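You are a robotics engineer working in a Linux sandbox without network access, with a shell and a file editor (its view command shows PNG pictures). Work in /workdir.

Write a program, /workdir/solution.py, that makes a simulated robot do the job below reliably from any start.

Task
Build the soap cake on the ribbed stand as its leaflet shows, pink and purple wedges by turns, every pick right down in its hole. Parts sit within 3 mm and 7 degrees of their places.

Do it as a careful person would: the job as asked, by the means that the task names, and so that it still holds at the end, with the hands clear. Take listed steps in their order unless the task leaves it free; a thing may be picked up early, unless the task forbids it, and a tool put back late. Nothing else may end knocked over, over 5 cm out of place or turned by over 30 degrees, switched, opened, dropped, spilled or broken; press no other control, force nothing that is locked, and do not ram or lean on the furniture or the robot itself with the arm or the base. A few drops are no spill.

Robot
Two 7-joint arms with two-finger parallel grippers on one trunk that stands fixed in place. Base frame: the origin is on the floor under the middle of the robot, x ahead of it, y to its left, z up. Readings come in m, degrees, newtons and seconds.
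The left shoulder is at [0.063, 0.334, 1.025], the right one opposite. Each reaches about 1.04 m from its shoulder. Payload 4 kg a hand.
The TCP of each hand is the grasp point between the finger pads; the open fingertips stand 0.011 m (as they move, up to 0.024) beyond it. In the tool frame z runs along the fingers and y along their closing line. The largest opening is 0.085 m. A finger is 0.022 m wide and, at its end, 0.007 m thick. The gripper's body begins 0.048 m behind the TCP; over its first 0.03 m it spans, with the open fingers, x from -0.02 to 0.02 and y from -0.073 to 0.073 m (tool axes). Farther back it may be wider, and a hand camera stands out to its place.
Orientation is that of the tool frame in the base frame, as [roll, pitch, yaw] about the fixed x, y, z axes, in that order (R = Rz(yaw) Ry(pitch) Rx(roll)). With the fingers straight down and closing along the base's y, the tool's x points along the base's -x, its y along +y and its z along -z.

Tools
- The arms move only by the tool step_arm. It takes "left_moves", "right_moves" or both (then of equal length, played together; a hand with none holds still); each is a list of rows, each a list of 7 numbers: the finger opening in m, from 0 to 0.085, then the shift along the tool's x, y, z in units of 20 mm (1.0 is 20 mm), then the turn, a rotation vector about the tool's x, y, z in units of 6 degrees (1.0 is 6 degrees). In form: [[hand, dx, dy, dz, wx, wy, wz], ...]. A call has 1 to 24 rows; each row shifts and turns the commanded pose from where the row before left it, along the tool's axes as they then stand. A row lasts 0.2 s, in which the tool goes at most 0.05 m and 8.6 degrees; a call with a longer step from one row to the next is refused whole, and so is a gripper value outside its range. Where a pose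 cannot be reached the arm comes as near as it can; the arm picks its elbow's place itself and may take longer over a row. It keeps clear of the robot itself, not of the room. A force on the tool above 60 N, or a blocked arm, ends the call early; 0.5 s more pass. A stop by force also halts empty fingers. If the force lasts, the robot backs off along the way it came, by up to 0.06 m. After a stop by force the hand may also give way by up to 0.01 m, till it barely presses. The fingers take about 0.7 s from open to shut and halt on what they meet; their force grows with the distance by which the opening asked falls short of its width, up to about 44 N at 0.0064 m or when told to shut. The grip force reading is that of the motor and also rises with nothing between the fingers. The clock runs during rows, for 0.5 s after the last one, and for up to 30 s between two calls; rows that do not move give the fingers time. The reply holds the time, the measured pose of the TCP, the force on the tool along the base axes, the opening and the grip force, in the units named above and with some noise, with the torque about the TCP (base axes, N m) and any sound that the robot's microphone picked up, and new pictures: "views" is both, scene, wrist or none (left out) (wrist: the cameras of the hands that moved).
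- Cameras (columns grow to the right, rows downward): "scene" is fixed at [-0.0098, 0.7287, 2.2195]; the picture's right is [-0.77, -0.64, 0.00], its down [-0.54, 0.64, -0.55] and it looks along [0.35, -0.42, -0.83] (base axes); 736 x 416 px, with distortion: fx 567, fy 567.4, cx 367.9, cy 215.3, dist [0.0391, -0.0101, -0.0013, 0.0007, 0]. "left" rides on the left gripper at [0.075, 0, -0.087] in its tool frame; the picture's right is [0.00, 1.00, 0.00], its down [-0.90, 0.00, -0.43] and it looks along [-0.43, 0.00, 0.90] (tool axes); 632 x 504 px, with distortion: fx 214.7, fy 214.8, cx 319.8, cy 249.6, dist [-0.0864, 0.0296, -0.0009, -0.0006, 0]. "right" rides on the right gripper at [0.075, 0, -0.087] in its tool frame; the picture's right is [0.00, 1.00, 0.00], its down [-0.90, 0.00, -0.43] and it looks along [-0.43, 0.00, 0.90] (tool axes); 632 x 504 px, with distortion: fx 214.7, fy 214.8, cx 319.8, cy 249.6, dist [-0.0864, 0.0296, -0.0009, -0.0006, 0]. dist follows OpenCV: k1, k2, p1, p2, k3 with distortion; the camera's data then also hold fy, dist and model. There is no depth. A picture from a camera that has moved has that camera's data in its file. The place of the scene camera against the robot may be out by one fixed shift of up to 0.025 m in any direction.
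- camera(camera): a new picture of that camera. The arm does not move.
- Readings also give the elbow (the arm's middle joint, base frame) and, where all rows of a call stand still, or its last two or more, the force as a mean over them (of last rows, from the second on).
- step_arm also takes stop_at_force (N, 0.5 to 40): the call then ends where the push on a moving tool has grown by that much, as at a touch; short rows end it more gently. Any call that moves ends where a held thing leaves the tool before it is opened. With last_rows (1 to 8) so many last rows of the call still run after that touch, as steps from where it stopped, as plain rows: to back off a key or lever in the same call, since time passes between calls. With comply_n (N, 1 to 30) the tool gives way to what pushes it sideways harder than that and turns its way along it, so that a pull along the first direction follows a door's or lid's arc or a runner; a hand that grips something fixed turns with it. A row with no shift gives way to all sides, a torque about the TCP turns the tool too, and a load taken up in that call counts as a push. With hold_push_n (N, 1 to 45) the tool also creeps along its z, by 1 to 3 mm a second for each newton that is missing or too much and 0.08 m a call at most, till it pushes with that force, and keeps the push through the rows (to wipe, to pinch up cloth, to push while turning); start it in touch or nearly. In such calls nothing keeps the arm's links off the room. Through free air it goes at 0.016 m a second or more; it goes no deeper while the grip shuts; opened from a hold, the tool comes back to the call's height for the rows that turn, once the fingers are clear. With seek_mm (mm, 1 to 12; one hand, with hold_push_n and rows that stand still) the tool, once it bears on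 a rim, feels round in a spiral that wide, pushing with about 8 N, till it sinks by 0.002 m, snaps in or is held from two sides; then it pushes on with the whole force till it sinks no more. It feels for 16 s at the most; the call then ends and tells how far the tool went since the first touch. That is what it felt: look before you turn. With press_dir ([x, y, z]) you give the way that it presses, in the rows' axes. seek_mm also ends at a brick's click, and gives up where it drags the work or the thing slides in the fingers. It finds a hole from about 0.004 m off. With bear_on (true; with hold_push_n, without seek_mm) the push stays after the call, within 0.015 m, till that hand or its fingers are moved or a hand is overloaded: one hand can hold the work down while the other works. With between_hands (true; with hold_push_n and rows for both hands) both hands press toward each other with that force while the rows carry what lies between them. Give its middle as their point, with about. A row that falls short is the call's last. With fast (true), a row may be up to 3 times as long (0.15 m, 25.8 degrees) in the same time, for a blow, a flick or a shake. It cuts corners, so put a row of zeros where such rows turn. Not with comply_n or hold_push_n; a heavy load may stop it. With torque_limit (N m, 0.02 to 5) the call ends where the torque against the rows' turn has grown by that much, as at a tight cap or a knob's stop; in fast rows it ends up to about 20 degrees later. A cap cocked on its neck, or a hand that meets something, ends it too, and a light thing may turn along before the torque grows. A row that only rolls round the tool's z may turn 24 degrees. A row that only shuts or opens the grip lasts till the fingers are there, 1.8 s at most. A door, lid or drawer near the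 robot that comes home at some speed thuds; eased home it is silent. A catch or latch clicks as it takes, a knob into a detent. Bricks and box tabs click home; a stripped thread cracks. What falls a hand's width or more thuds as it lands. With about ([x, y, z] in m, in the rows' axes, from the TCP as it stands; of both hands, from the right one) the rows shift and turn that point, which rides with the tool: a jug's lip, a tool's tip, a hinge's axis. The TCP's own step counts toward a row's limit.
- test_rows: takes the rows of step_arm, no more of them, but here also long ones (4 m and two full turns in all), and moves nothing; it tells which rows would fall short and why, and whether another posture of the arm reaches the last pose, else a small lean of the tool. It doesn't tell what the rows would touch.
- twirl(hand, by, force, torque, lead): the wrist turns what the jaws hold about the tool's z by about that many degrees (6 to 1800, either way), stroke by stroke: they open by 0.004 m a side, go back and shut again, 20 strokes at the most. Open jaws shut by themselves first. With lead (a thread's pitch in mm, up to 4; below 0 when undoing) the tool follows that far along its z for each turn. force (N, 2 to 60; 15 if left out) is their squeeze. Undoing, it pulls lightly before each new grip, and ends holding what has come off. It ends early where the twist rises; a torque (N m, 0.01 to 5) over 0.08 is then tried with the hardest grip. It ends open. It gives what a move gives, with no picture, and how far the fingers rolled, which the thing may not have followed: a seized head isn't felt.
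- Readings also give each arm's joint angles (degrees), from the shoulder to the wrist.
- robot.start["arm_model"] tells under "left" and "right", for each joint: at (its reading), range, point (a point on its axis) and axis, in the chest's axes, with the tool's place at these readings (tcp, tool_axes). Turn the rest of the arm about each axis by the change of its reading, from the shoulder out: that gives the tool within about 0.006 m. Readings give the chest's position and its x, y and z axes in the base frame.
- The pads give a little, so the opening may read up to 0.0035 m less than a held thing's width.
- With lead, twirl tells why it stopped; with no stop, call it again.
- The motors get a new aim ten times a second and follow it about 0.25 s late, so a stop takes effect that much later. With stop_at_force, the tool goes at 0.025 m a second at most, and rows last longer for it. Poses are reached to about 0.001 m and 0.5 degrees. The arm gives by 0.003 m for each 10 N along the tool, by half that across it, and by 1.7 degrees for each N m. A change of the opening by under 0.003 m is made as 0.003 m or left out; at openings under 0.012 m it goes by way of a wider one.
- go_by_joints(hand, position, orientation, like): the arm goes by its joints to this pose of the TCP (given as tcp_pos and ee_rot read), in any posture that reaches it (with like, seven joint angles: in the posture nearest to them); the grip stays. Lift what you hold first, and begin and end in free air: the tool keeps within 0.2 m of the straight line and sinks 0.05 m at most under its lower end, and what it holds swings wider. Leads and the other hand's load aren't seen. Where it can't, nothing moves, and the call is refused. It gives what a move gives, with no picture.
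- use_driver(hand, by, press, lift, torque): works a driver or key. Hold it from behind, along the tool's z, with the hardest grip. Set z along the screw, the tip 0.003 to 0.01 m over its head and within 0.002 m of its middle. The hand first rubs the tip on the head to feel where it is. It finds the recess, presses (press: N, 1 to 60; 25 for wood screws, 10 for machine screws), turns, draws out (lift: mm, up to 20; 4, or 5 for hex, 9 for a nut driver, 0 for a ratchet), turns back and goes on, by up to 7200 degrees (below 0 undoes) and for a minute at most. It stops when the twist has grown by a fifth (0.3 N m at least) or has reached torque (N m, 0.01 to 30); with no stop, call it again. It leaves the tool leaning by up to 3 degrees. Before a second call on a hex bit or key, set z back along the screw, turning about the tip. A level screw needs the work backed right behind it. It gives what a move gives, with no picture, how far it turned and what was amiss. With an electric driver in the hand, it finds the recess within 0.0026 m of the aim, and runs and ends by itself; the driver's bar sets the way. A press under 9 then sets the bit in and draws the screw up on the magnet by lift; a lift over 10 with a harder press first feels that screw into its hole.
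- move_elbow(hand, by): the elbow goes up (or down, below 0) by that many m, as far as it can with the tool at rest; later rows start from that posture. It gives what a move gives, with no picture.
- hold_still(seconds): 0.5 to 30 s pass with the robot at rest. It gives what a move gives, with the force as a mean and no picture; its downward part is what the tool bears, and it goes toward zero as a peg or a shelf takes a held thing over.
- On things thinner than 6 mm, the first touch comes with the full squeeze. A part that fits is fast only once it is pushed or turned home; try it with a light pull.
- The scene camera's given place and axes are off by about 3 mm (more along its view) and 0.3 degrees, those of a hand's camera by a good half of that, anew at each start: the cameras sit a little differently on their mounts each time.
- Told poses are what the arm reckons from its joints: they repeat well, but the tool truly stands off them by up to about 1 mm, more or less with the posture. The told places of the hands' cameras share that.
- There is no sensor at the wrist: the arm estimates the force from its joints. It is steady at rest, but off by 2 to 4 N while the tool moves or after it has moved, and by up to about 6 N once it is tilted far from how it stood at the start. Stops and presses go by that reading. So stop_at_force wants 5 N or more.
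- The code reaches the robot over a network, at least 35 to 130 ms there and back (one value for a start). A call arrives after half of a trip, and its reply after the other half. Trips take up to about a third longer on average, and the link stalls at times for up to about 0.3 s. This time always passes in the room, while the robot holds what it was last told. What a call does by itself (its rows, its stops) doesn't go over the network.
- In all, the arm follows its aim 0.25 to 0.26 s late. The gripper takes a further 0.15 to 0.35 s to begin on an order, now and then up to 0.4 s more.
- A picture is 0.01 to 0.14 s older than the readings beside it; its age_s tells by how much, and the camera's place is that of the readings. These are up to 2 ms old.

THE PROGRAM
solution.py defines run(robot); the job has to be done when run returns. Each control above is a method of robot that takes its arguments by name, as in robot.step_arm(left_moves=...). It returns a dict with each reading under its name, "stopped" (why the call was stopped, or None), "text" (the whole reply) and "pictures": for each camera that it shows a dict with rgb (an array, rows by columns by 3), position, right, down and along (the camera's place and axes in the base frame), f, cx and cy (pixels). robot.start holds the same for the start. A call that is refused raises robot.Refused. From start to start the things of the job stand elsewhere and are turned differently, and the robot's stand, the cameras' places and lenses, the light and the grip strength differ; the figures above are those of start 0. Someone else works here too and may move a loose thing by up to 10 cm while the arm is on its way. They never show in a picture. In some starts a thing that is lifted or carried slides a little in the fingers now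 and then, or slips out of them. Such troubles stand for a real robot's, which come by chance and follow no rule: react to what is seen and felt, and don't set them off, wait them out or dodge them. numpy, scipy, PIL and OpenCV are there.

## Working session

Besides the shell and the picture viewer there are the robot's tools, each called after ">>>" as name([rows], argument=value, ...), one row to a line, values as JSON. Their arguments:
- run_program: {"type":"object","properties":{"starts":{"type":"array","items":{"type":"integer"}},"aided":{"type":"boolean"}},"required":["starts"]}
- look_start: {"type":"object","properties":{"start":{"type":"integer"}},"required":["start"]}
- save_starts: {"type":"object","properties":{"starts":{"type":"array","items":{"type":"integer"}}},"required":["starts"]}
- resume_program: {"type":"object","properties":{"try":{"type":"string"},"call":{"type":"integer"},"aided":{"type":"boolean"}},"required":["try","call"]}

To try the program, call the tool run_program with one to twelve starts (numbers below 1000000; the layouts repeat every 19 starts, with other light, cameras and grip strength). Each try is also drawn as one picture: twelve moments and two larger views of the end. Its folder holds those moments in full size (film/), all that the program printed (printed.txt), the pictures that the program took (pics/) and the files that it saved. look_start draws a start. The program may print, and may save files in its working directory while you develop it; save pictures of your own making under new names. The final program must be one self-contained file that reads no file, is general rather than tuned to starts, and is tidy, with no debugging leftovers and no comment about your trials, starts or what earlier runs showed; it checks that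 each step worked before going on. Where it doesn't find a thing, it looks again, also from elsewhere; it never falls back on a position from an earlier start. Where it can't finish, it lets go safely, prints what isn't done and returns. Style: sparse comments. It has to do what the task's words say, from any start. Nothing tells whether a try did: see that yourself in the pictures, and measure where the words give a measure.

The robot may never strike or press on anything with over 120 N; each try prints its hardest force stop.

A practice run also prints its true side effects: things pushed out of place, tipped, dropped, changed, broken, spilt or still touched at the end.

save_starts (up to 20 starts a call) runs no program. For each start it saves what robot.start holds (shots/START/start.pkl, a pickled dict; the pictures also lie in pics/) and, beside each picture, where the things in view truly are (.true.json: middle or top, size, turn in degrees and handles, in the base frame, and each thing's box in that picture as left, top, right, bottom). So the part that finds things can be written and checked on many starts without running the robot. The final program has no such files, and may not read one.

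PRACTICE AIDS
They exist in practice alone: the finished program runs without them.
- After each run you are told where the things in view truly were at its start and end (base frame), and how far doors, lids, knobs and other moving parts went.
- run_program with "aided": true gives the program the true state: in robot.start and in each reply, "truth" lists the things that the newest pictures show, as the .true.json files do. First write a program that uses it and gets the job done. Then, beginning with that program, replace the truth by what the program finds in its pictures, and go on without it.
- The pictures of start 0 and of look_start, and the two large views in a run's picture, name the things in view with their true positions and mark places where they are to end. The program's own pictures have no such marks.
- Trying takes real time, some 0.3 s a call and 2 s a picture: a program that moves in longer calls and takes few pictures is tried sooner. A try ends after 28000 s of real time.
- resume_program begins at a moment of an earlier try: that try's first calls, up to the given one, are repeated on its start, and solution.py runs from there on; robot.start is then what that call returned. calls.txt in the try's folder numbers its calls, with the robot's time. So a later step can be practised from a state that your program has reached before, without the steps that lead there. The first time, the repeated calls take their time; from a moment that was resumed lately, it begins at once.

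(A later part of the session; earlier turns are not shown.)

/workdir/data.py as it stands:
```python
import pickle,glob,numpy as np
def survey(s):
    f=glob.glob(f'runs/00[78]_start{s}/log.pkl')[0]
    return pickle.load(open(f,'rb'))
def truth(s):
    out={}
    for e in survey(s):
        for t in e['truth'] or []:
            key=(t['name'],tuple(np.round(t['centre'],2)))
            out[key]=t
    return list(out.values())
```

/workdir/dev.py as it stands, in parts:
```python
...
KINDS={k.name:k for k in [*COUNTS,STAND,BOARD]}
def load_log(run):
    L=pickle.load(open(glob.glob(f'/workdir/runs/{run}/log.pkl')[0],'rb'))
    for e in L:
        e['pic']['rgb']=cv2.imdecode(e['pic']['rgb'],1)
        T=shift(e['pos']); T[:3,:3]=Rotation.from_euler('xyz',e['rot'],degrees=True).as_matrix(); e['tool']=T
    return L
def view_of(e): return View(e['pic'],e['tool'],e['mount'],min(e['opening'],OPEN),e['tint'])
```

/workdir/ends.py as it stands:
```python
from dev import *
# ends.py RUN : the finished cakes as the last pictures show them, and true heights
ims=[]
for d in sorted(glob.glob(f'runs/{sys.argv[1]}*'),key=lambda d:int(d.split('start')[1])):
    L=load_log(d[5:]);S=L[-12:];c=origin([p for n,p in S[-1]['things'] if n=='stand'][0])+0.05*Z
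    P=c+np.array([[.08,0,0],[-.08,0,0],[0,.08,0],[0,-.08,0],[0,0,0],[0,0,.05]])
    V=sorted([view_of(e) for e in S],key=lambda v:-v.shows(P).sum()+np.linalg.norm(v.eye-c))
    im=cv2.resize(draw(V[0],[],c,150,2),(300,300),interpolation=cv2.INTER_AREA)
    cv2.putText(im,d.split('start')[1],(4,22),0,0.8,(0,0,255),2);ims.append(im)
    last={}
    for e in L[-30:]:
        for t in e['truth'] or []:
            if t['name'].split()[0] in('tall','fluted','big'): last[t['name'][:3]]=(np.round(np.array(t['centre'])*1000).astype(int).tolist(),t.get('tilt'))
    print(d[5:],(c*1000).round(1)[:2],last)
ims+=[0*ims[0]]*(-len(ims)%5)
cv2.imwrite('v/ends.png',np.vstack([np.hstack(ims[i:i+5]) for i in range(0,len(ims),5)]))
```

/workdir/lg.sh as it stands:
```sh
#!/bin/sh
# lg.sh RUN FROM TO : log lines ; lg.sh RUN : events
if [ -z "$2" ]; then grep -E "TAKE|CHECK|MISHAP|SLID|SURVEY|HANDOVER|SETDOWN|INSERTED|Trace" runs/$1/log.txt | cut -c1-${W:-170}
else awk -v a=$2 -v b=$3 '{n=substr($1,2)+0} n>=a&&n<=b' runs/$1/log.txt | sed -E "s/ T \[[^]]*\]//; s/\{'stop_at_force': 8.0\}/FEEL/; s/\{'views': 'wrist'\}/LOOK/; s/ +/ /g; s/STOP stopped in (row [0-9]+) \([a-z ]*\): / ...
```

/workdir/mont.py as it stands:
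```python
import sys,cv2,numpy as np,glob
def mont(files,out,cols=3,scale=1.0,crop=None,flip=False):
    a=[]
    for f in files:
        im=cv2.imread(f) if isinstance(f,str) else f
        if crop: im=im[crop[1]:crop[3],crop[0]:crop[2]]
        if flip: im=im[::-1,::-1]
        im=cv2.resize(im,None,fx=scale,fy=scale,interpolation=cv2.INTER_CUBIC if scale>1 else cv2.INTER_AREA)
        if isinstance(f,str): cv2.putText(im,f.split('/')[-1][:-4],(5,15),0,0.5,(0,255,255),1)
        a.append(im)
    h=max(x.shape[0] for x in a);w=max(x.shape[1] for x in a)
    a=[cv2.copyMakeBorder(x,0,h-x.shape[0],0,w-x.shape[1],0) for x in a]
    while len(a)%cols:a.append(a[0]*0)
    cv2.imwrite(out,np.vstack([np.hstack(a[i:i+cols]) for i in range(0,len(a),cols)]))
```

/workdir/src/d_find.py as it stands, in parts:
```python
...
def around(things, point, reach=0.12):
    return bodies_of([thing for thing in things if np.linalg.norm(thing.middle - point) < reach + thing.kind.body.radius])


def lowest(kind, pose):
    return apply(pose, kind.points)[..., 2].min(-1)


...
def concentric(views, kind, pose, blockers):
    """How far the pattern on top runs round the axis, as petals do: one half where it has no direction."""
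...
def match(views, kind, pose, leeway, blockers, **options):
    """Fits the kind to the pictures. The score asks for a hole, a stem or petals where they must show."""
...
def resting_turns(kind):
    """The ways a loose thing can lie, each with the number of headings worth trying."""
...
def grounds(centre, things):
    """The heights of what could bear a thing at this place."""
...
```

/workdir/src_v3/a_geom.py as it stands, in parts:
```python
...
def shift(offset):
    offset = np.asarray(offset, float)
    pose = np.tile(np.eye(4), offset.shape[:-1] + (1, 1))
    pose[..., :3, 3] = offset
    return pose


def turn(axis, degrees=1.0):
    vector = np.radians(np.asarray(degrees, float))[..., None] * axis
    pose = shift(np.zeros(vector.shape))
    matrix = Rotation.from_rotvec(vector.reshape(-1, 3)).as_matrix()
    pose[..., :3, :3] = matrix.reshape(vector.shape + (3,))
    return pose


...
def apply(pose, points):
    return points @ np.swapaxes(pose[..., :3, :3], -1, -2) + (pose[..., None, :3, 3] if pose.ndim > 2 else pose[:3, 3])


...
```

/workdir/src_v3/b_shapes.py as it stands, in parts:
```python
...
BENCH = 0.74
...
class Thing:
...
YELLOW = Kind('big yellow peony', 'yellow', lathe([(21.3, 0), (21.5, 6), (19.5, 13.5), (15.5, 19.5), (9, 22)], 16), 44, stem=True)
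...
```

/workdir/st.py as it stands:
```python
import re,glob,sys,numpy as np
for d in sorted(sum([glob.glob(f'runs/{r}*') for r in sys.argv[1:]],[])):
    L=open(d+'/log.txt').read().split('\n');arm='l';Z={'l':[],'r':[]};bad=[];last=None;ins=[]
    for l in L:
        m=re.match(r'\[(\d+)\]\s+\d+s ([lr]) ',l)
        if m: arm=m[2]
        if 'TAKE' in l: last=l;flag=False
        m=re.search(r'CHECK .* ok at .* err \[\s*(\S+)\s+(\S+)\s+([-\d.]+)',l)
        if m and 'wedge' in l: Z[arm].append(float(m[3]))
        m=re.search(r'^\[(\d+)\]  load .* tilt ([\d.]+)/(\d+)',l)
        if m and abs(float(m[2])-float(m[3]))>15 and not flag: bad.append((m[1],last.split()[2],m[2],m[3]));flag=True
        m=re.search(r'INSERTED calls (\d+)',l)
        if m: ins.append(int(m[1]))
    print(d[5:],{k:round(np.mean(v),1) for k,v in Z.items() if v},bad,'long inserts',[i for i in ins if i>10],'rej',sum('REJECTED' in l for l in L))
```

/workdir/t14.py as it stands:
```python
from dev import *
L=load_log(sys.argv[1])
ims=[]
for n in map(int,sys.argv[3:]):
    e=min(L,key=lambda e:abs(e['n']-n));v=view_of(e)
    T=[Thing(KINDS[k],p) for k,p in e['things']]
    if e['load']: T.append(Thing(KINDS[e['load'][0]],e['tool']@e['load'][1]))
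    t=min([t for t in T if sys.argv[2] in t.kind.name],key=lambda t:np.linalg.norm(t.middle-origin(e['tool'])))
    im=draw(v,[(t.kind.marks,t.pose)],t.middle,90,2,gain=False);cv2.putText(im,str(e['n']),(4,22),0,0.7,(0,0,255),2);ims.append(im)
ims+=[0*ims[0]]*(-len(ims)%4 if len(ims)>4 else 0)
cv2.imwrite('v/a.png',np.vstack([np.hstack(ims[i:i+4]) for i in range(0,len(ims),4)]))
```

>>> run_program(starts=[29,20,21,23,36,26], aided=true)

```text
start 29: the program ran to its end; ended at 1180 s after 647 calls; force stops 0; side effects: none; picture: runs/015_start29/film.png
truly, at the start (base frame, m): pink soap wedge middle [0.524, 0.147, 0.762], turned -180.0 degrees; cream soap peony middle [0.812, 0.311, 0.755], turned -96.0 degrees; pink soap wedge middle [0.551, 0.222, 0.762], turned 178.0 degrees; cream soap peony middle [0.639, 0.285, 0.761], turned -20.0 degrees; pink soap wedge middle [0.534, 0.299, 0.762], turned 5.0 degrees; cream soap peony middle [0.715, 0.408, 0.755], turned 136.0 degrees; pink soap wedge middle [0.504, 0.445, 0.763], turned -51.0 degrees; cream soap peony middle [0.756, 0.312, 0.755], turned -69.0 degrees; purple soap wedge middle [0.53, -0.002, 0.762], turned -8.0 degrees; red soap peony middle [0.636, -0.079, 0.761], turned -89.0 degrees; purple soap wedge middle [0.546, -0.098, 0.762], turned -180.0 degrees; red soap peony middle [0.816, -0.042, 0.755], turned -3.0 degrees; purple soap wedge middle [0.541, -0.175, 0.762], turned -100.0 degrees; red soap peony middle [0.671, -0.284, 0.755], turned -109.0 degrees; purple soap wedge middle [0.517, -0.274, 0.762], turned 154.0 degrees; red soap peony middle [0.796, -0.098, 0.755], turned 42.0 degrees
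truly, at the end (base frame, m): pink soap wedge middle [0.744, 0.066, 0.792], turned 0.0 degrees; cream soap peony middle [0.746, 0.066, 0.818], turned -163.0 degrees; pink soap wedge middle [0.69, 0.01, 0.792], turned -90.0 degrees; cream soap peony middle [0.69, 0.123, 0.818], turned 64.0 degrees; pink soap wedge middle [0.691, 0.121, 0.792], turned 91.0 degrees; cream soap peony middle [0.69, 0.009, 0.818], turned 67.0 degrees; pink soap wedge middle [0.636, 0.065, 0.792], turned 180.0 degrees; cream soap peony middle [0.634, 0.065, 0.818], turned -162.0 degrees; purple soap wedge middle [0.729, 0.103, 0.792], turned 45.0 degrees; red soap peony middle [0.73, 0.105, 0.818], turned -58.0 degrees; purple soap wedge middle [0.728, 0.027, 0.792], turned -45.0 degrees; red soap peony middle [0.65, 0.025, 0.818], turned -57.0 degrees; purple soap wedge middle [0.651, 0.104, 0.792], turned 135.0 degrees; red soap peony middle [0.729, 0.026, 0.818], turned -107.0 degrees; purple soap wedge middle [0.651, 0.026, 0.792], turned -135.0 degrees; red soap peony middle [0.65, 0.106, 0.818], turned 78.0 degrees
The cake is built.

start 20: the program ran to its end; ended at 1477 s after 784 calls; force stops 0; side effects: none; picture: runs/015_start20/film.png
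truly, at the start (base frame, m): pink soap wedge middle [0.552, 0.042, 0.762], turned 0.0 degrees; cream soap peony middle [0.858, 0.256, 0.755], turned -110.0 degrees; pink soap wedge middle [0.541, 0.123, 0.762], turned -179.0 degrees; cream soap peony middle [0.879, 0.101, 0.755], turned 22.0 degrees; pink soap wedge middle [0.547, 0.197, 0.762], turned 3.0 degrees; cream soap peony middle [0.622, 0.3, 0.755], turned 81.0 degrees; pink soap wedge middle [0.55, 0.287, 0.762], turned -176.0 degrees; cream soap peony middle [0.634, 0.049, 0.757], turned -42.0 degrees; purple soap wedge middle [0.553, -0.112, 0.762], turned 179.0 degrees; red soap peony middle [0.755, -0.357, 0.755], turned -63.0 degrees; purple soap wedge middle [0.533, -0.187, 0.762], turned -180.0 degrees; red soap peony middle [0.8, -0.29, 0.755], turned -118.0 degrees; purple soap wedge middle [0.54, -0.262, 0.762], turned -3.0 degrees; red soap peony middle [0.627, -0.361, 0.752], turned 8.0 degrees; purple soap wedge middle [0.53, -0.362, 0.762], turned -177.0 degrees; red soap peony middle [0.705, -0.255, 0.761], turned 120.0 degrees
truly, at the end (base frame, m): pink soap wedge middle [0.691, -0.09, 0.792], turned -90.0 degrees; cream soap peony middle [0.691, 0.021, 0.818], turned -113.0 degrees; pink soap wedge middle [0.635, -0.034, 0.792], turned 179.0 degrees; cream soap peony middle [0.691, -0.092, 0.818], turned 26.0 degrees; pink soap wedge middle [0.747, -0.035, 0.792], turned 0.0 degrees; cream soap peony middle [0.633, -0.034, 0.818], turned -109.0 degrees; pink soap wedge middle [0.691, 0.02, 0.792], turned 90.0 degrees; cream soap peony middle [0.749, -0.035, 0.818], turned 163.0 degrees; purple soap wedge middle [0.728, 0.004, 0.792], turned 45.0 degrees; red soap peony middle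 [0.651, -0.076, 0.818], turned -44.0 degrees; purple soap wedge middle [0.652, -0.074, 0.792], turned -136.0 degrees; red soap peony middle [0.651, 0.005, 0.818], turned -58.0 degrees; purple soap wedge middle [0.652, 0.004, 0.792], turned 135.0 degrees; red soap peony middle [0.729, 0.006, 0.818], turned 76.0 degrees; purple soap wedge middle [0.729, -0.073, 0.792], turned -45.0 degrees; red soap peony middle [0.731, -0.074, 0.818], turned 92.0 degrees
the pink wedge has moved
the left arm was stopped: stopped in row 12 (left hand): the held thing left the tool; the commanded pose is now the measured one
the fluted green soap slipped out of the left hand
The cake is built.

start 21: the program ran to its end; ended at 1235 s after 683 calls; force stops 0; side effects: none; picture: runs/015_start21/film.png
truly, at the start (base frame, m): pink soap wedge middle [0.572, -0.004, 0.762], turned 5.0 degrees; cream soap peony middle [0.876, -0.021, 0.755], turned -130.0 degrees; pink soap wedge middle [0.601, 0.072, 0.762], turned 178.0 degrees; cream soap peony middle [0.671, 0.119, 0.761], turned -21.0 degrees; pink soap wedge middle [0.597, 0.147, 0.762], turned 3.0 degrees; cream soap peony middle [0.673, 0.269, 0.755], turned 56.0 degrees; pink soap wedge middle [0.593, 0.223, 0.762], turned 178.0 degrees; cream soap peony middle [0.873, 0.206, 0.755], turned 7.0 degrees; purple soap wedge middle [0.586, -0.157, 0.762], turned 0.0 degrees; red soap peony middle [0.688, -0.25, 0.761], turned -90.0 degrees; purple soap wedge middle [0.601, -0.242, 0.762], turned 178.0 degrees; red soap peony middle [0.552, -0.31, 0.755], turned 126.0 degrees; purple soap wedge middle [0.581, -0.381, 0.762], turned 2.0 degrees; red soap peony middle [0.836, -0.213, 0.755], turned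 -132.0 degrees; purple soap wedge middle [0.57, -0.502, 0.762], turned 3.0 degrees; red soap peony middle [0.791, -0.344, 0.753], turned 85.0 degrees
truly, at the end (base frame, m): pink soap wedge middle [0.741, -0.139, 0.792], turned -90.0 degrees; cream soap peony middle [0.684, -0.084, 0.818], turned -65.0 degrees; pink soap wedge middle [0.686, -0.084, 0.792], turned -179.0 degrees; cream soap peony middle [0.741, -0.141, 0.818], turned -43.0 degrees; pink soap wedge middle [0.796, -0.084, 0.792], turned -1.0 degrees; cream soap peony middle [0.798, -0.085, 0.818], turned -149.0 degrees; pink soap wedge middle [0.741, -0.03, 0.792], turned 90.0 degrees; cream soap peony middle [0.74, -0.028, 0.818], turned 24.0 degrees; purple soap wedge middle [0.702, -0.123, 0.792], turned -135.0 degrees; red soap peony middle [0.7, -0.124, 0.818], turned -34.0 degrees; purple soap wedge middle [0.779, -0.124, 0.792], turned -45.0 degrees; red soap peony middle [0.701, -0.044, 0.818], turned 132.0 degrees; purple soap wedge middle [0.702, -0.046, 0.792], turned 135.0 degrees; red soap peony middle [0.78, -0.125, 0.818], turned -134.0 degrees; purple soap wedge middle [0.779, -0.046, 0.792], turned 46.0 degrees; red soap peony middle [0.78, -0.045, 0.818], turned 41.0 degrees
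The cake is built.

start 23: the program ran to its end; ended at 1675 s after 851 calls; force stops 0; side effects: none; picture: runs/015_start23/film.png
truly, at the start (base frame, m): pink soap wedge middle [0.597, -0.003, 0.762], turned -2.0 degrees; cream soap peony middle [0.689, 0.069, 0.761], turned -90.0 degrees; pink soap wedge middle [0.614, 0.086, 0.762], turned 173.0 degrees; cream soap peony middle [0.83, 0.215, 0.755], turned -121.0 degrees; pink soap wedge middle [0.589, 0.162, 0.762], turned -179.0 degrees; cream soap peony middle [0.661, 0.252, 0.755], turned 15.0 degrees; pink soap wedge middle [0.564, 0.254, 0.762], turned -1.0 degrees; cream soap peony middle [0.761, 0.029, 0.752], turned 6.0 degrees; purple soap wedge middle [0.583, -0.159, 0.762], turned -62.0 degrees; red soap peony middle [0.689, -0.239, 0.761], turned -90.0 degrees; purple soap wedge middle [0.592, -0.241, 0.762], turned -178.0 degrees; red soap peony middle [0.816, -0.248, 0.755], turned 50.0 degrees; purple soap wedge middle [0.599, -0.317, 0.762], turned 4.0 degrees; red soap peony middle [0.643, -0.43, 0.755], turned 69.0 degrees; purple soap wedge middle [0.555, -0.408, 0.762], turned 26.0 degrees; red soap peony middle [0.755, -0.305, 0.761], turned 120.0 degrees
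truly, at the end (base frame, m): pink soap wedge middle [0.74, -0.139, 0.792], turned -90.0 degrees; cream soap peony middle [0.797, -0.085, 0.818], turned -100.0 degrees; pink soap wedge middle [0.685, -0.084, 0.792], turned 180.0 degrees; cream soap peony middle [0.741, -0.029, 0.818], turned -123.0 degrees; pink soap wedge middle [0.741, -0.03, 0.792], turned 90.0 degrees; cream soap peony middle [0.683, -0.085, 0.818], turned 10.0 degrees; pink soap wedge middle [0.795, -0.084, 0.792], turned 0.0 degrees; cream soap peony middle [0.74, -0.141, 0.818], turned 141.0 degrees; purple soap wedge middle [0.778, -0.123, 0.792], turned -45.0 degrees; red soap peony middle [0.699, -0.124, 0.818], turned 5.0 degrees; purple soap wedge middle [0.779, -0.046, 0.792], turned 45.0 degrees; red soap peony middle [0.78, -0.044, 0.818], turned -14.0 degrees; purple soap wedge middle [0.702, -0.046, 0.792], turned 135.0 degrees; red soap peony middle [0.78, -0.125, 0.818], turned 75.0 degrees; purple soap wedge middle [0.701, -0.123, 0.792], turned -135.0 degrees; red soap peony middle [0.7, -0.045, 0.818], turned 165.0 degrees
the fingers met something on their way to the cream peony
the cream peony has shifted in the left hand
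the fingers did not get hold of the big yellow peony
The cake is built.

start 36: the program ran to its end; ended at 1263 s after 691 calls; force stops 0; side effects: none; picture: runs/015_start36/film.png
truly, at the start (base frame, m): pink soap wedge middle [0.583, 0.187, 0.762], turned -5.0 degrees; cream soap peony middle [0.659, 0.451, 0.753], turned -178.0 degrees; pink soap wedge middle [0.599, 0.264, 0.762], turned -178.0 degrees; cream soap peony middle [0.72, 0.454, 0.752], turned 45.0 degrees; pink soap wedge middle [0.6, 0.346, 0.762], turned 7.0 degrees; cream soap peony middle [0.916, 0.332, 0.755], turned 75.0 degrees; pink soap wedge middle [0.575, 0.432, 0.762], turned 63.0 degrees; cream soap peony middle [0.834, 0.439, 0.755], turned 9.0 degrees; purple soap wedge middle [0.597, 0.033, 0.762], turned -2.0 degrees; red soap peony middle [0.689, -0.039, 0.761], turned -90.0 degrees; purple soap wedge middle [0.587, -0.042, 0.762], turned -180.0 degrees; red soap peony middle [0.689, -0.105, 0.761], turned -20.0 degrees; purple soap wedge middle [0.578, -0.16, 0.762], turned -11.0 degrees; red soap peony middle [0.728, -0.211, 0.753], turned 69.0 degrees; purple soap wedge middle [0.576, -0.274, 0.763], turned 84.0 degrees; red soap peony middle [0.811, -0.079, 0.755], turned 88.0 degrees
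truly, at the end (base frame, m): pink soap wedge middle [0.741, 0.06, 0.792], turned -90.0 degrees; cream soap peony middle [0.741, 0.058, 0.818], turned 77.0 degrees; pink soap wedge middle [0.686, 0.115, 0.792], turned 180.0 degrees; cream soap peony middle [0.741, 0.172, 0.818], turned -42.0 degrees; pink soap wedge middle [0.796, 0.115, 0.792], turned 0.0 degrees; cream soap peony middle [0.798, 0.116, 0.818], turned -1.0 degrees; pink soap wedge middle [0.74, 0.17, 0.792], turned 90.0 degrees; cream soap peony middle [0.685, 0.115, 0.818], turned -98.0 degrees; purple soap wedge middle [0.702, 0.076, 0.792], turned -135.0 degrees; red soap peony middle [0.701, 0.075, 0.818], turned -119.0 degrees; purple soap wedge middle [0.778, 0.077, 0.792], turned -45.0 degrees; red soap peony middle [0.781, 0.156, 0.818], turned -18.0 degrees; purple soap wedge middle [0.779, 0.155, 0.792], turned 45.0 degrees; red soap peony middle [0.78, 0.075, 0.818], turned -159.0 degrees; purple soap wedge middle [0.702, 0.153, 0.792], turned 135.0 degrees; red soap peony middle [0.7, 0.154, 0.818], turned 129.0 degrees
the pink wedge is not where it was
The cake is built.

start 26: the program ran to its end; ended at 1277 s after 714 calls; force stops 0; side effects: none; picture: runs/015_start26/film.png
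truly, at the start (base frame, m): pink soap wedge middle [0.525, 0.084, 0.762], turned -5.0 degrees; cream soap peony middle [0.647, 0.129, 0.753], turned 178.0 degrees; pink soap wedge middle [0.53, 0.167, 0.762], turned 175.0 degrees; cream soap peony middle [0.826, 0.089, 0.755], turned -129.0 degrees; pink soap wedge middle [0.547, 0.247, 0.762], turned 3.0 degrees; cream soap peony middle [0.743, 0.327, 0.752], turned 117.0 degrees; pink soap wedge middle [0.555, 0.341, 0.762], turned -178.0 degrees; cream soap peony middle [0.63, 0.348, 0.755], turned -63.0 degrees; purple soap wedge middle [0.535, -0.066, 0.762], turned 0.0 degrees; red soap peony middle [0.731, -0.293, 0.752], turned 113.0 degrees; purple soap wedge middle [0.551, -0.142, 0.762], turned 178.0 degrees; red soap peony middle [0.531, -0.38, 0.755], turned -23.0 degrees; purple soap wedge middle [0.547, -0.217, 0.762], turned 3.0 degrees; red soap peony middle [0.631, -0.29, 0.753], turned -52.0 degrees; purple soap wedge middle [0.551, -0.292, 0.762], turned -179.0 degrees; red soap peony middle [0.754, -0.122, 0.755], turned -168.0 degrees
truly, at the end (base frame, m): pink soap wedge middle [0.691, -0.04, 0.792], turned -90.0 degrees; cream soap peony middle [0.747, 0.014, 0.818], turned 178.0 degrees; pink soap wedge middle [0.636, 0.015, 0.792], turned -180.0 degrees; cream soap peony middle [0.691, -0.042, 0.818], turned -138.0 degrees; pink soap wedge middle [0.745, 0.015, 0.792], turned 0.0 degrees; cream soap peony middle [0.634, 0.015, 0.818], turned 20.0 degrees; pink soap wedge middle [0.691, 0.07, 0.792], turned 90.0 degrees; cream soap peony middle [0.691, 0.072, 0.818], turned -155.0 degrees; purple soap wedge middle [0.73, 0.055, 0.792], turned 45.0 degrees; red soap peony middle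 [0.731, -0.025, 0.818], turned -140.0 degrees; purple soap wedge middle [0.652, 0.054, 0.792], turned 135.0 degrees; red soap peony middle [0.651, 0.055, 0.818], turned -61.0 degrees; purple soap wedge middle [0.73, -0.024, 0.792], turned -45.0 degrees; red soap peony middle [0.732, 0.057, 0.818], turned 3.0 degrees; purple soap wedge middle [0.651, -0.023, 0.792], turned -135.0 degrees; red soap peony middle [0.649, -0.024, 0.818], turned 160.0 degrees
The cake is built.
```

```bash
cd /workdir && export OMP_NUM_THREADS=1 OPENBLAS_NUM_THREADS=1; python ends.py 015 >/dev/null; python st.py 015 | sed 's/np.float64//g'; grep MISHAP runs/015_start23/log.txt; for n in $(grep MISHAP runs/015_start23/log.txt | sed -E 's/^\[([0-9]+)\].*/\1/'); do echo; W=150 ./lg.sh 015_start23 $((n-11)) $n | grep -vE "LOOK|SURVEY" | tail -11; done
```

```text
015_start20 {'l': (-0.5), 'r': (-0.4)} [] long inserts [] rej 0
015_start21 {'r': (0.6)} [] long inserts [] rej 0
015_start23 {'r': (-0.5)} [] long inserts [] rej 0
015_start26 {'l': (-0.8), 'r': (-0.7)} [] long inserts [] rej 0
015_start29 {'l': (-2.2), 'r': (-0.2)} [] long inserts [] rej 0
015_start36 {'l': (-0.6)} [] long inserts [] rej 0
[426] MISHAP the fingers met something on their way to the cream peony
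[472] MISHAP the cream peony has shifted in the left hand
[753] MISHAP the fingers did not get hold of the big yellow peony

[417] 818s r rows 19 at [ 498.8 -479.7 979. ] w 41.6 F [0.7, 1.4, -0.3] q [-24 16 -1 103 -7 47 27] 
[418] 819s r rows 0 at [ 499.9 -479.8 980.1] w 41.6 F [0.2, 0.5, -0.3] q [-24 16 -1 103 -7 48 27] 
[419] 824s l rows 18 at [640.2 82.3 816.2] w 41.3 F [0.0, -0.3, -1.6] q [ 10 50 -19 78 11 42 51] 
[421] 828s l rows 13 at [820.1 82.9 816.3] w 41.3 F [0.9, -0.9, 1.1] q [ 12 74 -18 24 10 67 62] 
[422] refit cream peony 2 0.66 moved [-0.46 -1.18 -0.02] at [760.67 28.88 752.4 ] err [-0.33 -0.12 0.4 ] tilt 41.1/40
[423] 833s l rows 10 at [757. 21.5 798.6] w 41.3 F [0.0, -0.7, -0.6] q [ 17 70 -17 35 11 64 52] 
[424] refit cream peony 1 0.86 moved [0.54 0.14 0.02] at [761.19 29.02 752.45] err [0.19 0.02 0.45] tilt 41.1/40
[425] 835s l rows 6 FEEL at [757.8 21.4 797.5] w 41.6 F [-0.8, 0.4, 0.1] q [ 17 70 -17 35 11 64 52] STOP row 3 the force on the tool changed by as muc
[425] feel off [-1.75 -0.46 21.46] 0.18
[426] 836s l rows 5 at [753.5 21. 827.6] w 41.3 F [-0.5, 0.1, -1.7] q [ 17 68 -17 35 11 66 52] 
[426] MISHAP the fingers met something on their way to the cream peony

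[464] feel off [-0.19 0.29 0.13] 0.23
[465] refit cream peony 1 0.58 moved [-0.5 0.07 -0.03] at [760.52 29.85 752.43] err [-0.48 0.85 0.43] tilt 41.1/40
[465] refit cream peony 4 0.65 moved [-0.13 -0.12 -0.55] at [760.92 29.74 751.97] err [-0.08 0.74 -0.03] tilt 42.1/40
[466] 938s l rows 2 at [759.3 22.1 775.8] w 40.8 F [-0.8, 0.1, -1.7] q [ 27 71 22 36 -30 64 -111] 
[467] 939s l rows 1 at [759.3 22.1 775.8] w 32.8 F [-0.8, 0.0, -1.7] q [ 27 71 22 36 -30 64 -111] 
[468] skin 828 True
[469] 942s l rows 5 at [759.3 21.8 795.9] w 32.8 F [0.2, 0.4, -1.7] q [ 27 70 22 35 -29 66 -112] 
[469] PUT cream peony [ 739.21 -141.41 815. ]
[470] 947s l rows 24 at [759.2 -31.1 900.2] w 32.4 F [-0.7, -0.9, -0.6] q [38 56 12 51 8 48 -2] 
[471] 953s l rows 23 at [760.4 -82.5 910.1] w 32.4 F [-1.8, 0.5, -2.1] q [49 60 10 57 53 43 90] 
[472] MISHAP the cream peony has shifted in the left hand

[746] 1476s r rows 7 FEEL at [ 748.7 -425.7 775.9] w 52.8 F [-1.4, -0.2, -1.7] q [-13 61 4 59 -25 53 -12] 
[746] feel off [ 0.24 0.35 -0.11] 0.21
[747] refit big yellow peony 1 0.57 moved [ 0.71 -0.5 0.06] at [ 754.66 -424.53 760.69] tilt 29.7
[747] refit big yellow peony 4 0.61 moved [ 0.7 -0.04 0.02] at [ 754.65 -424.07 760.65] tilt 25.8
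[748] 1478s r rows 3 at [ 749.9 -427.3 776.7] w 52.8 F [-1.4, 0.9, -2.3] q [-14 65 4 49 -24 64 -13] 
[749] 1480s r rows 2 at [ 749.8 -427.1 776.4] w 52.8 F [-1.3, 0.8, -2.5] q [-14 65 4 49 -24 64 -13] 
[750] 1481s r rows 2 at [ 750.5 -426.2 775.3] w 52.8 F [-1.5, 1.1, -1.6] q [-14 65 4 49 -24 64 -14] 
[751] 1482s r rows 2 at [ 750. -427.1 776.3] w 52.8 F [-1.5, 2.8, -2.3] q [-14 65 4 50 -24 62 -13] 
[752] 1484s r rows 1 at [ 753.7 -426.5 785.2] w 24.4 F [0.4, 1.6, 7.0] q [-15 64 4 50 -24 63 -13] 
[753] 1486s r rows 1 at [ 754.4 -427.4 789.1] w 53.2 F [0.0, 0.6, -1.7] q [-15 64 4 50 -25 63 -13] 
[753] MISHAP the fingers did not get hold of the big yellow peony
```

View /workdir/v/ends.png

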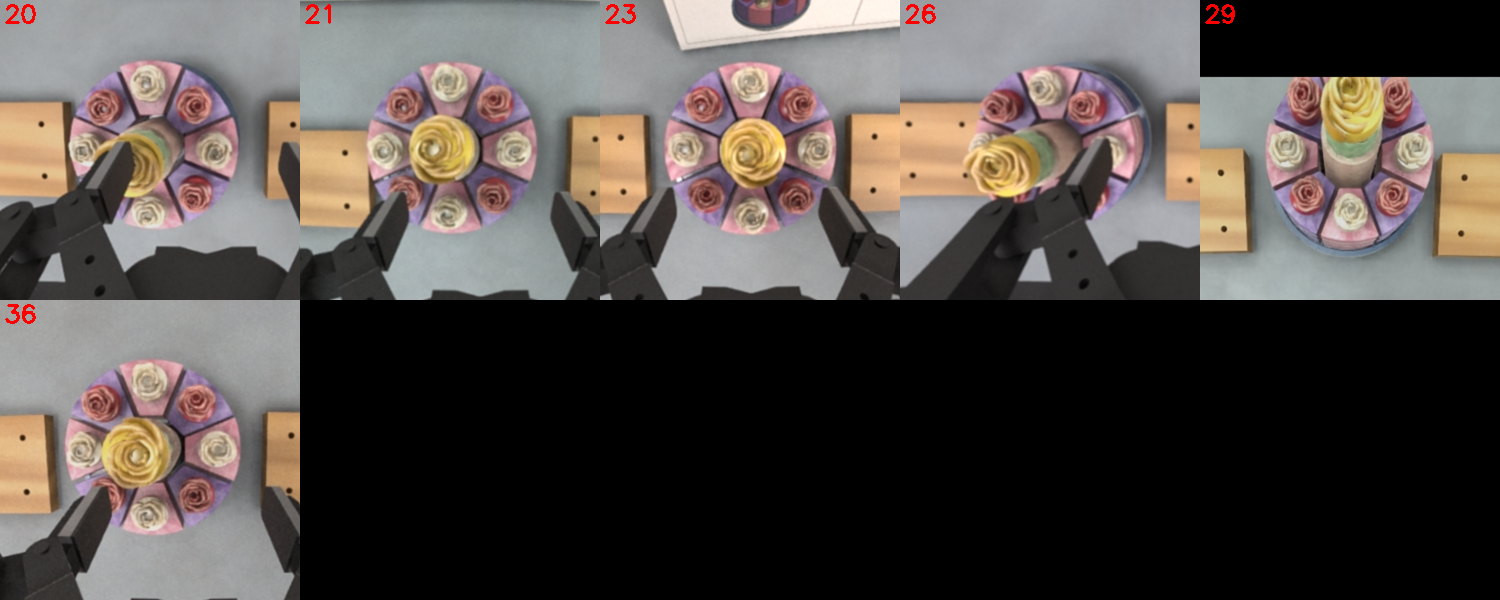

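```bash
cd /workdir && export OMP_NUM_THREADS=1 OPENBLAS_NUM_THREADS=1 && W=130 ./lg.sh 015_start23 730 745 | grep -E "TAKE|refit big"; W=130 ./lg.sh 015_start23 754 800 | grep -E "TAKE|refit big|found big"; python t14.py 015_start23 cream 424 465 468 472; mv v/a.png v/b.png; python t14.py 015_start23 yellow 741 743 745 747; python -c "
import cv2,numpy as np
cv2.imwrite('v/a.png',np.vstack([cv2.imread('v/b.png'),cv2.imread('v/a.png')]))"
```

```text
[733] TAKE big yellow peony right at [ 757.69 -423.9 763.06] tilt 0.0 hand tilt 8
[739] refit big yellow peony 2 0.60 moved [-0.74 -0.67 -0.48] at [ 756.95 -424.57 762.58] tilt 0.0
[739] TAKE big yellow peony right at [ 753.49 -424.53 760.63] tilt 31.3 hand tilt 20
[743] refit big yellow peony 2 0.49 moved [ 0.46 0.5 -0.37] at [ 753.95 -424.03 760.26] tilt 29.7
[745] refit big yellow peony 1 0.76 moved [0.69 0.03 0.06] at [ 754.64 -424. 760.69] tilt 29.7
[782] found big yellow peony 0.59 at [ 755.6 -432.39 760.65] tilt 31.4
[782] TAKE big yellow peony right at [ 755.6 -432.39 760.65] tilt 31.4 hand tilt 1
[786] refit big yellow peony 2 0.52 moved [-0.09 0.03 0.4 ] at [ 755.51 -432.36 761.05] tilt 33.2
[788] refit big yellow peony 1 0.61 moved [-0.32 0.03 -0.08] at [ 755.19 -432.33 760.57] tilt 33.2
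[790] refit big yellow peony 1 0.52 moved [-0.34 -0.57 -0.13] at [ 755.17 -432.93 760.52] tilt 33.2
[790] refit big yellow peony 4 0.53 moved [-0.03 -0.17 -0.09] at [ 755.49 -432.53 760.56] tilt 34.6
```

View /workdir/v/a.png

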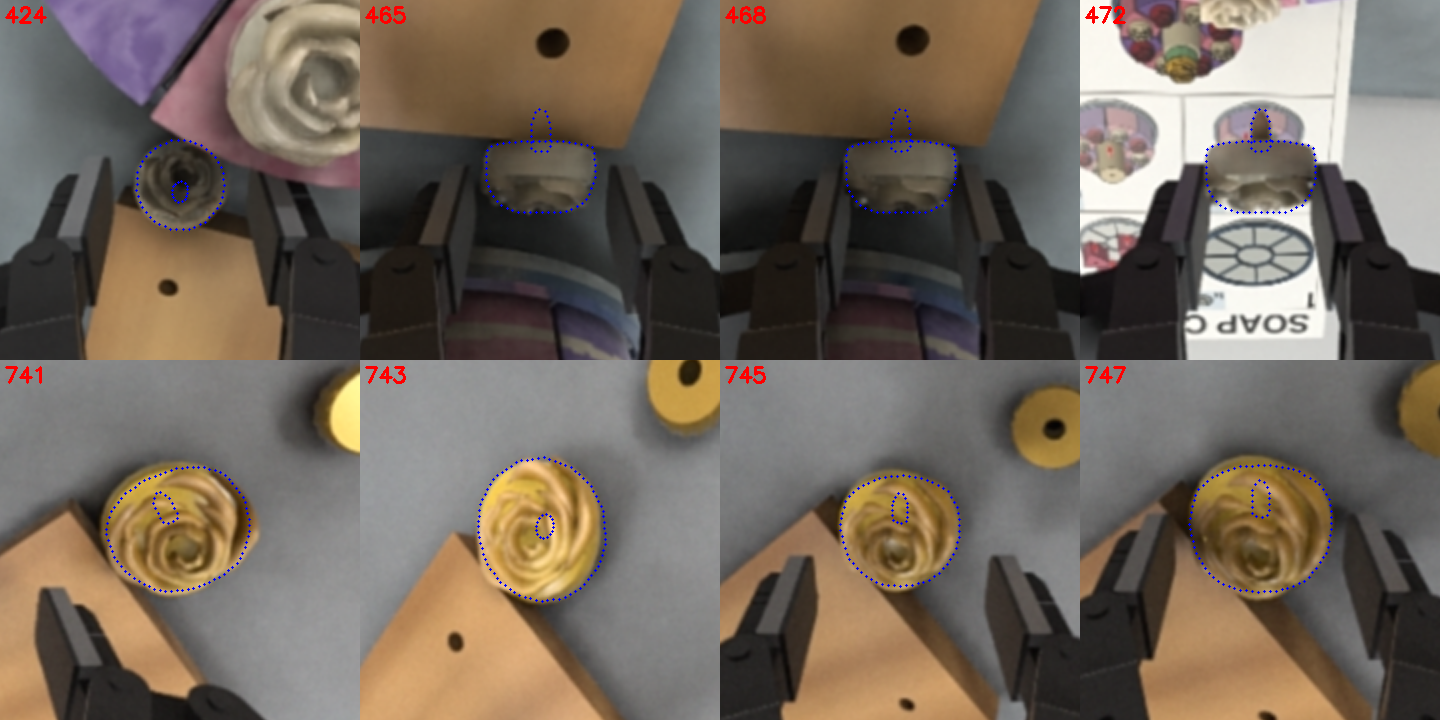

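```bash
cd /workdir && export OMP_NUM_THREADS=1 OPENBLAS_NUM_THREADS=1 && cat > t23.py <<'E'
from dev import *
from multiprocessing import Pool
import re
def one(d):
    cv2.setNumThreads(1);L=load_log(d);out=[]
    for l in open(f'runs/{d}/log.txt'):
        m=re.match(r'\[(\d+)\] TAKE (big yellow peony) (left|right) at \[\s*(\S+)\s+(\S+)\s+([-\d.]+).* tilt ([\d.]+)\S* hand',l)
        if not m: continue
        k=YELLOW;E=[e for e in L if e['n']>int(m[1])][:2]
        T=[Thing(KINDS[n],p) for n,p in E[1]['things']];t=[x for x in T if x.kind is k][0];O=[x for x in T if x is not t]
        V=[view_of(e) for e in E];bl=around(O,t.middle);G=grounds(t.middle,O)
        if G!=[BENCH]: continue
        S=[]
        for rest,count in resting_turns(k)[1:3]:
            tries=[]
            for heading in np.arange(count)*360/count:
                pose=shift((BENCH-lowest(k,rest))*Z)@turn(Z,heading)@rest
                pose=shift((t.middle-apply(pose,k.body.centre))*(1,1,0))@pose
                tries.append(match(V,k,pose,(8,8,.1,.1,.1,12),bl,reaches=(10,7,4,3)))
            sway=0.1 if count==1 else 0.5
            b=max([match(V,k,x.pose,(5,5,.25,sway,sway,10),bl) for x in sorted(tries,key=lambda x:-x.score)[:2]],key=lambda x:x.score)
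            S+=[b.score,concentric(V,k,b.pose,bl)]
        out.append(f'{d} {m[1]} believed {m[7]} up {S[0]:.2f} ({S[1]:.2f}) lean {S[2]:.2f} ({S[3]:.2f})')
    return out
if __name__=='__main__':
    D=[d[5:] for r in sys.argv[1:] for d in sorted(glob.glob(f'runs/{r}*'))]
    with Pool(2) as p: print('\n'.join(sum(p.map(one,D,1),[])))
E
python t23.py 012 013 014 015; grep -h " load " runs/01[2345]*/log.txt | awk '{print $3}' | sort -n | awk '{a[NR]=$1} END {print NR, a[1],a[2],a[3],a[5],a[10],a[int(NR/20)],a[int(NR/2)]}'
```

```text
012_start13 630 believed 0.0 up 0.69 (0.63) lean 0.66 (0.65)
012_start17 614 believed 0.0 up 0.64 (0.61) lean 0.61 (0.64)
013_start1 634 believed 0.0 up 0.82 (0.66) lean 0.64 (0.63)
013_start7 712 believed 0.0 up 0.80 (0.65) lean 0.76 (0.63)
014_start27 626 believed 0.0 up 0.64 (0.62) lean 0.52 (0.60)
014_start31 617 believed 0.0 up 0.63 (0.63) lean 0.50 (0.58)
014_start33 588 believed 0.0 up 0.64 (0.64) lean 0.61 (0.64)
014_start35 624 believed 31.4 up 0.43 (0.49) lean 0.78 (0.65)
014_start37 611 believed 31.5 up 0.56 (0.62) lean 0.77 (0.65)
014_start38 758 believed 0.0 up 0.60 (0.63) lean 0.44 (0.54)
014_start38 793 believed 0.0 up 0.68 (0.61) lean 0.50 (0.52)
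014_start4 725 believed 0.0 up 0.57 (0.61) lean 0.63 (0.65)
014_start4 773 believed 31.3 up 0.30 (0.56) lean 0.40 (0.68)
015_start20 716 believed 0.0 up 0.64 (0.64) lean 0.46 (0.60)
015_start23 733 believed 0.0 up 0.59 (0.62) lean 0.65 (0.65)
015_start23 739 believed 31.3 up 0.54 (0.63) lean 0.49 (0.65)
015_start23 782 believed 31.4 up 0.35 (0.53) lean 0.46 (0.60)
015_start26 644 believed 0.0 up 0.82 (0.63) lean 0.64 (0.58)
015_start36 623 believed 0.0 up 0.74 (0.62) lean 0.73 (0.65)
1703 0.46 0.46 0.48 0.48 0.51 0.68 0.92
```

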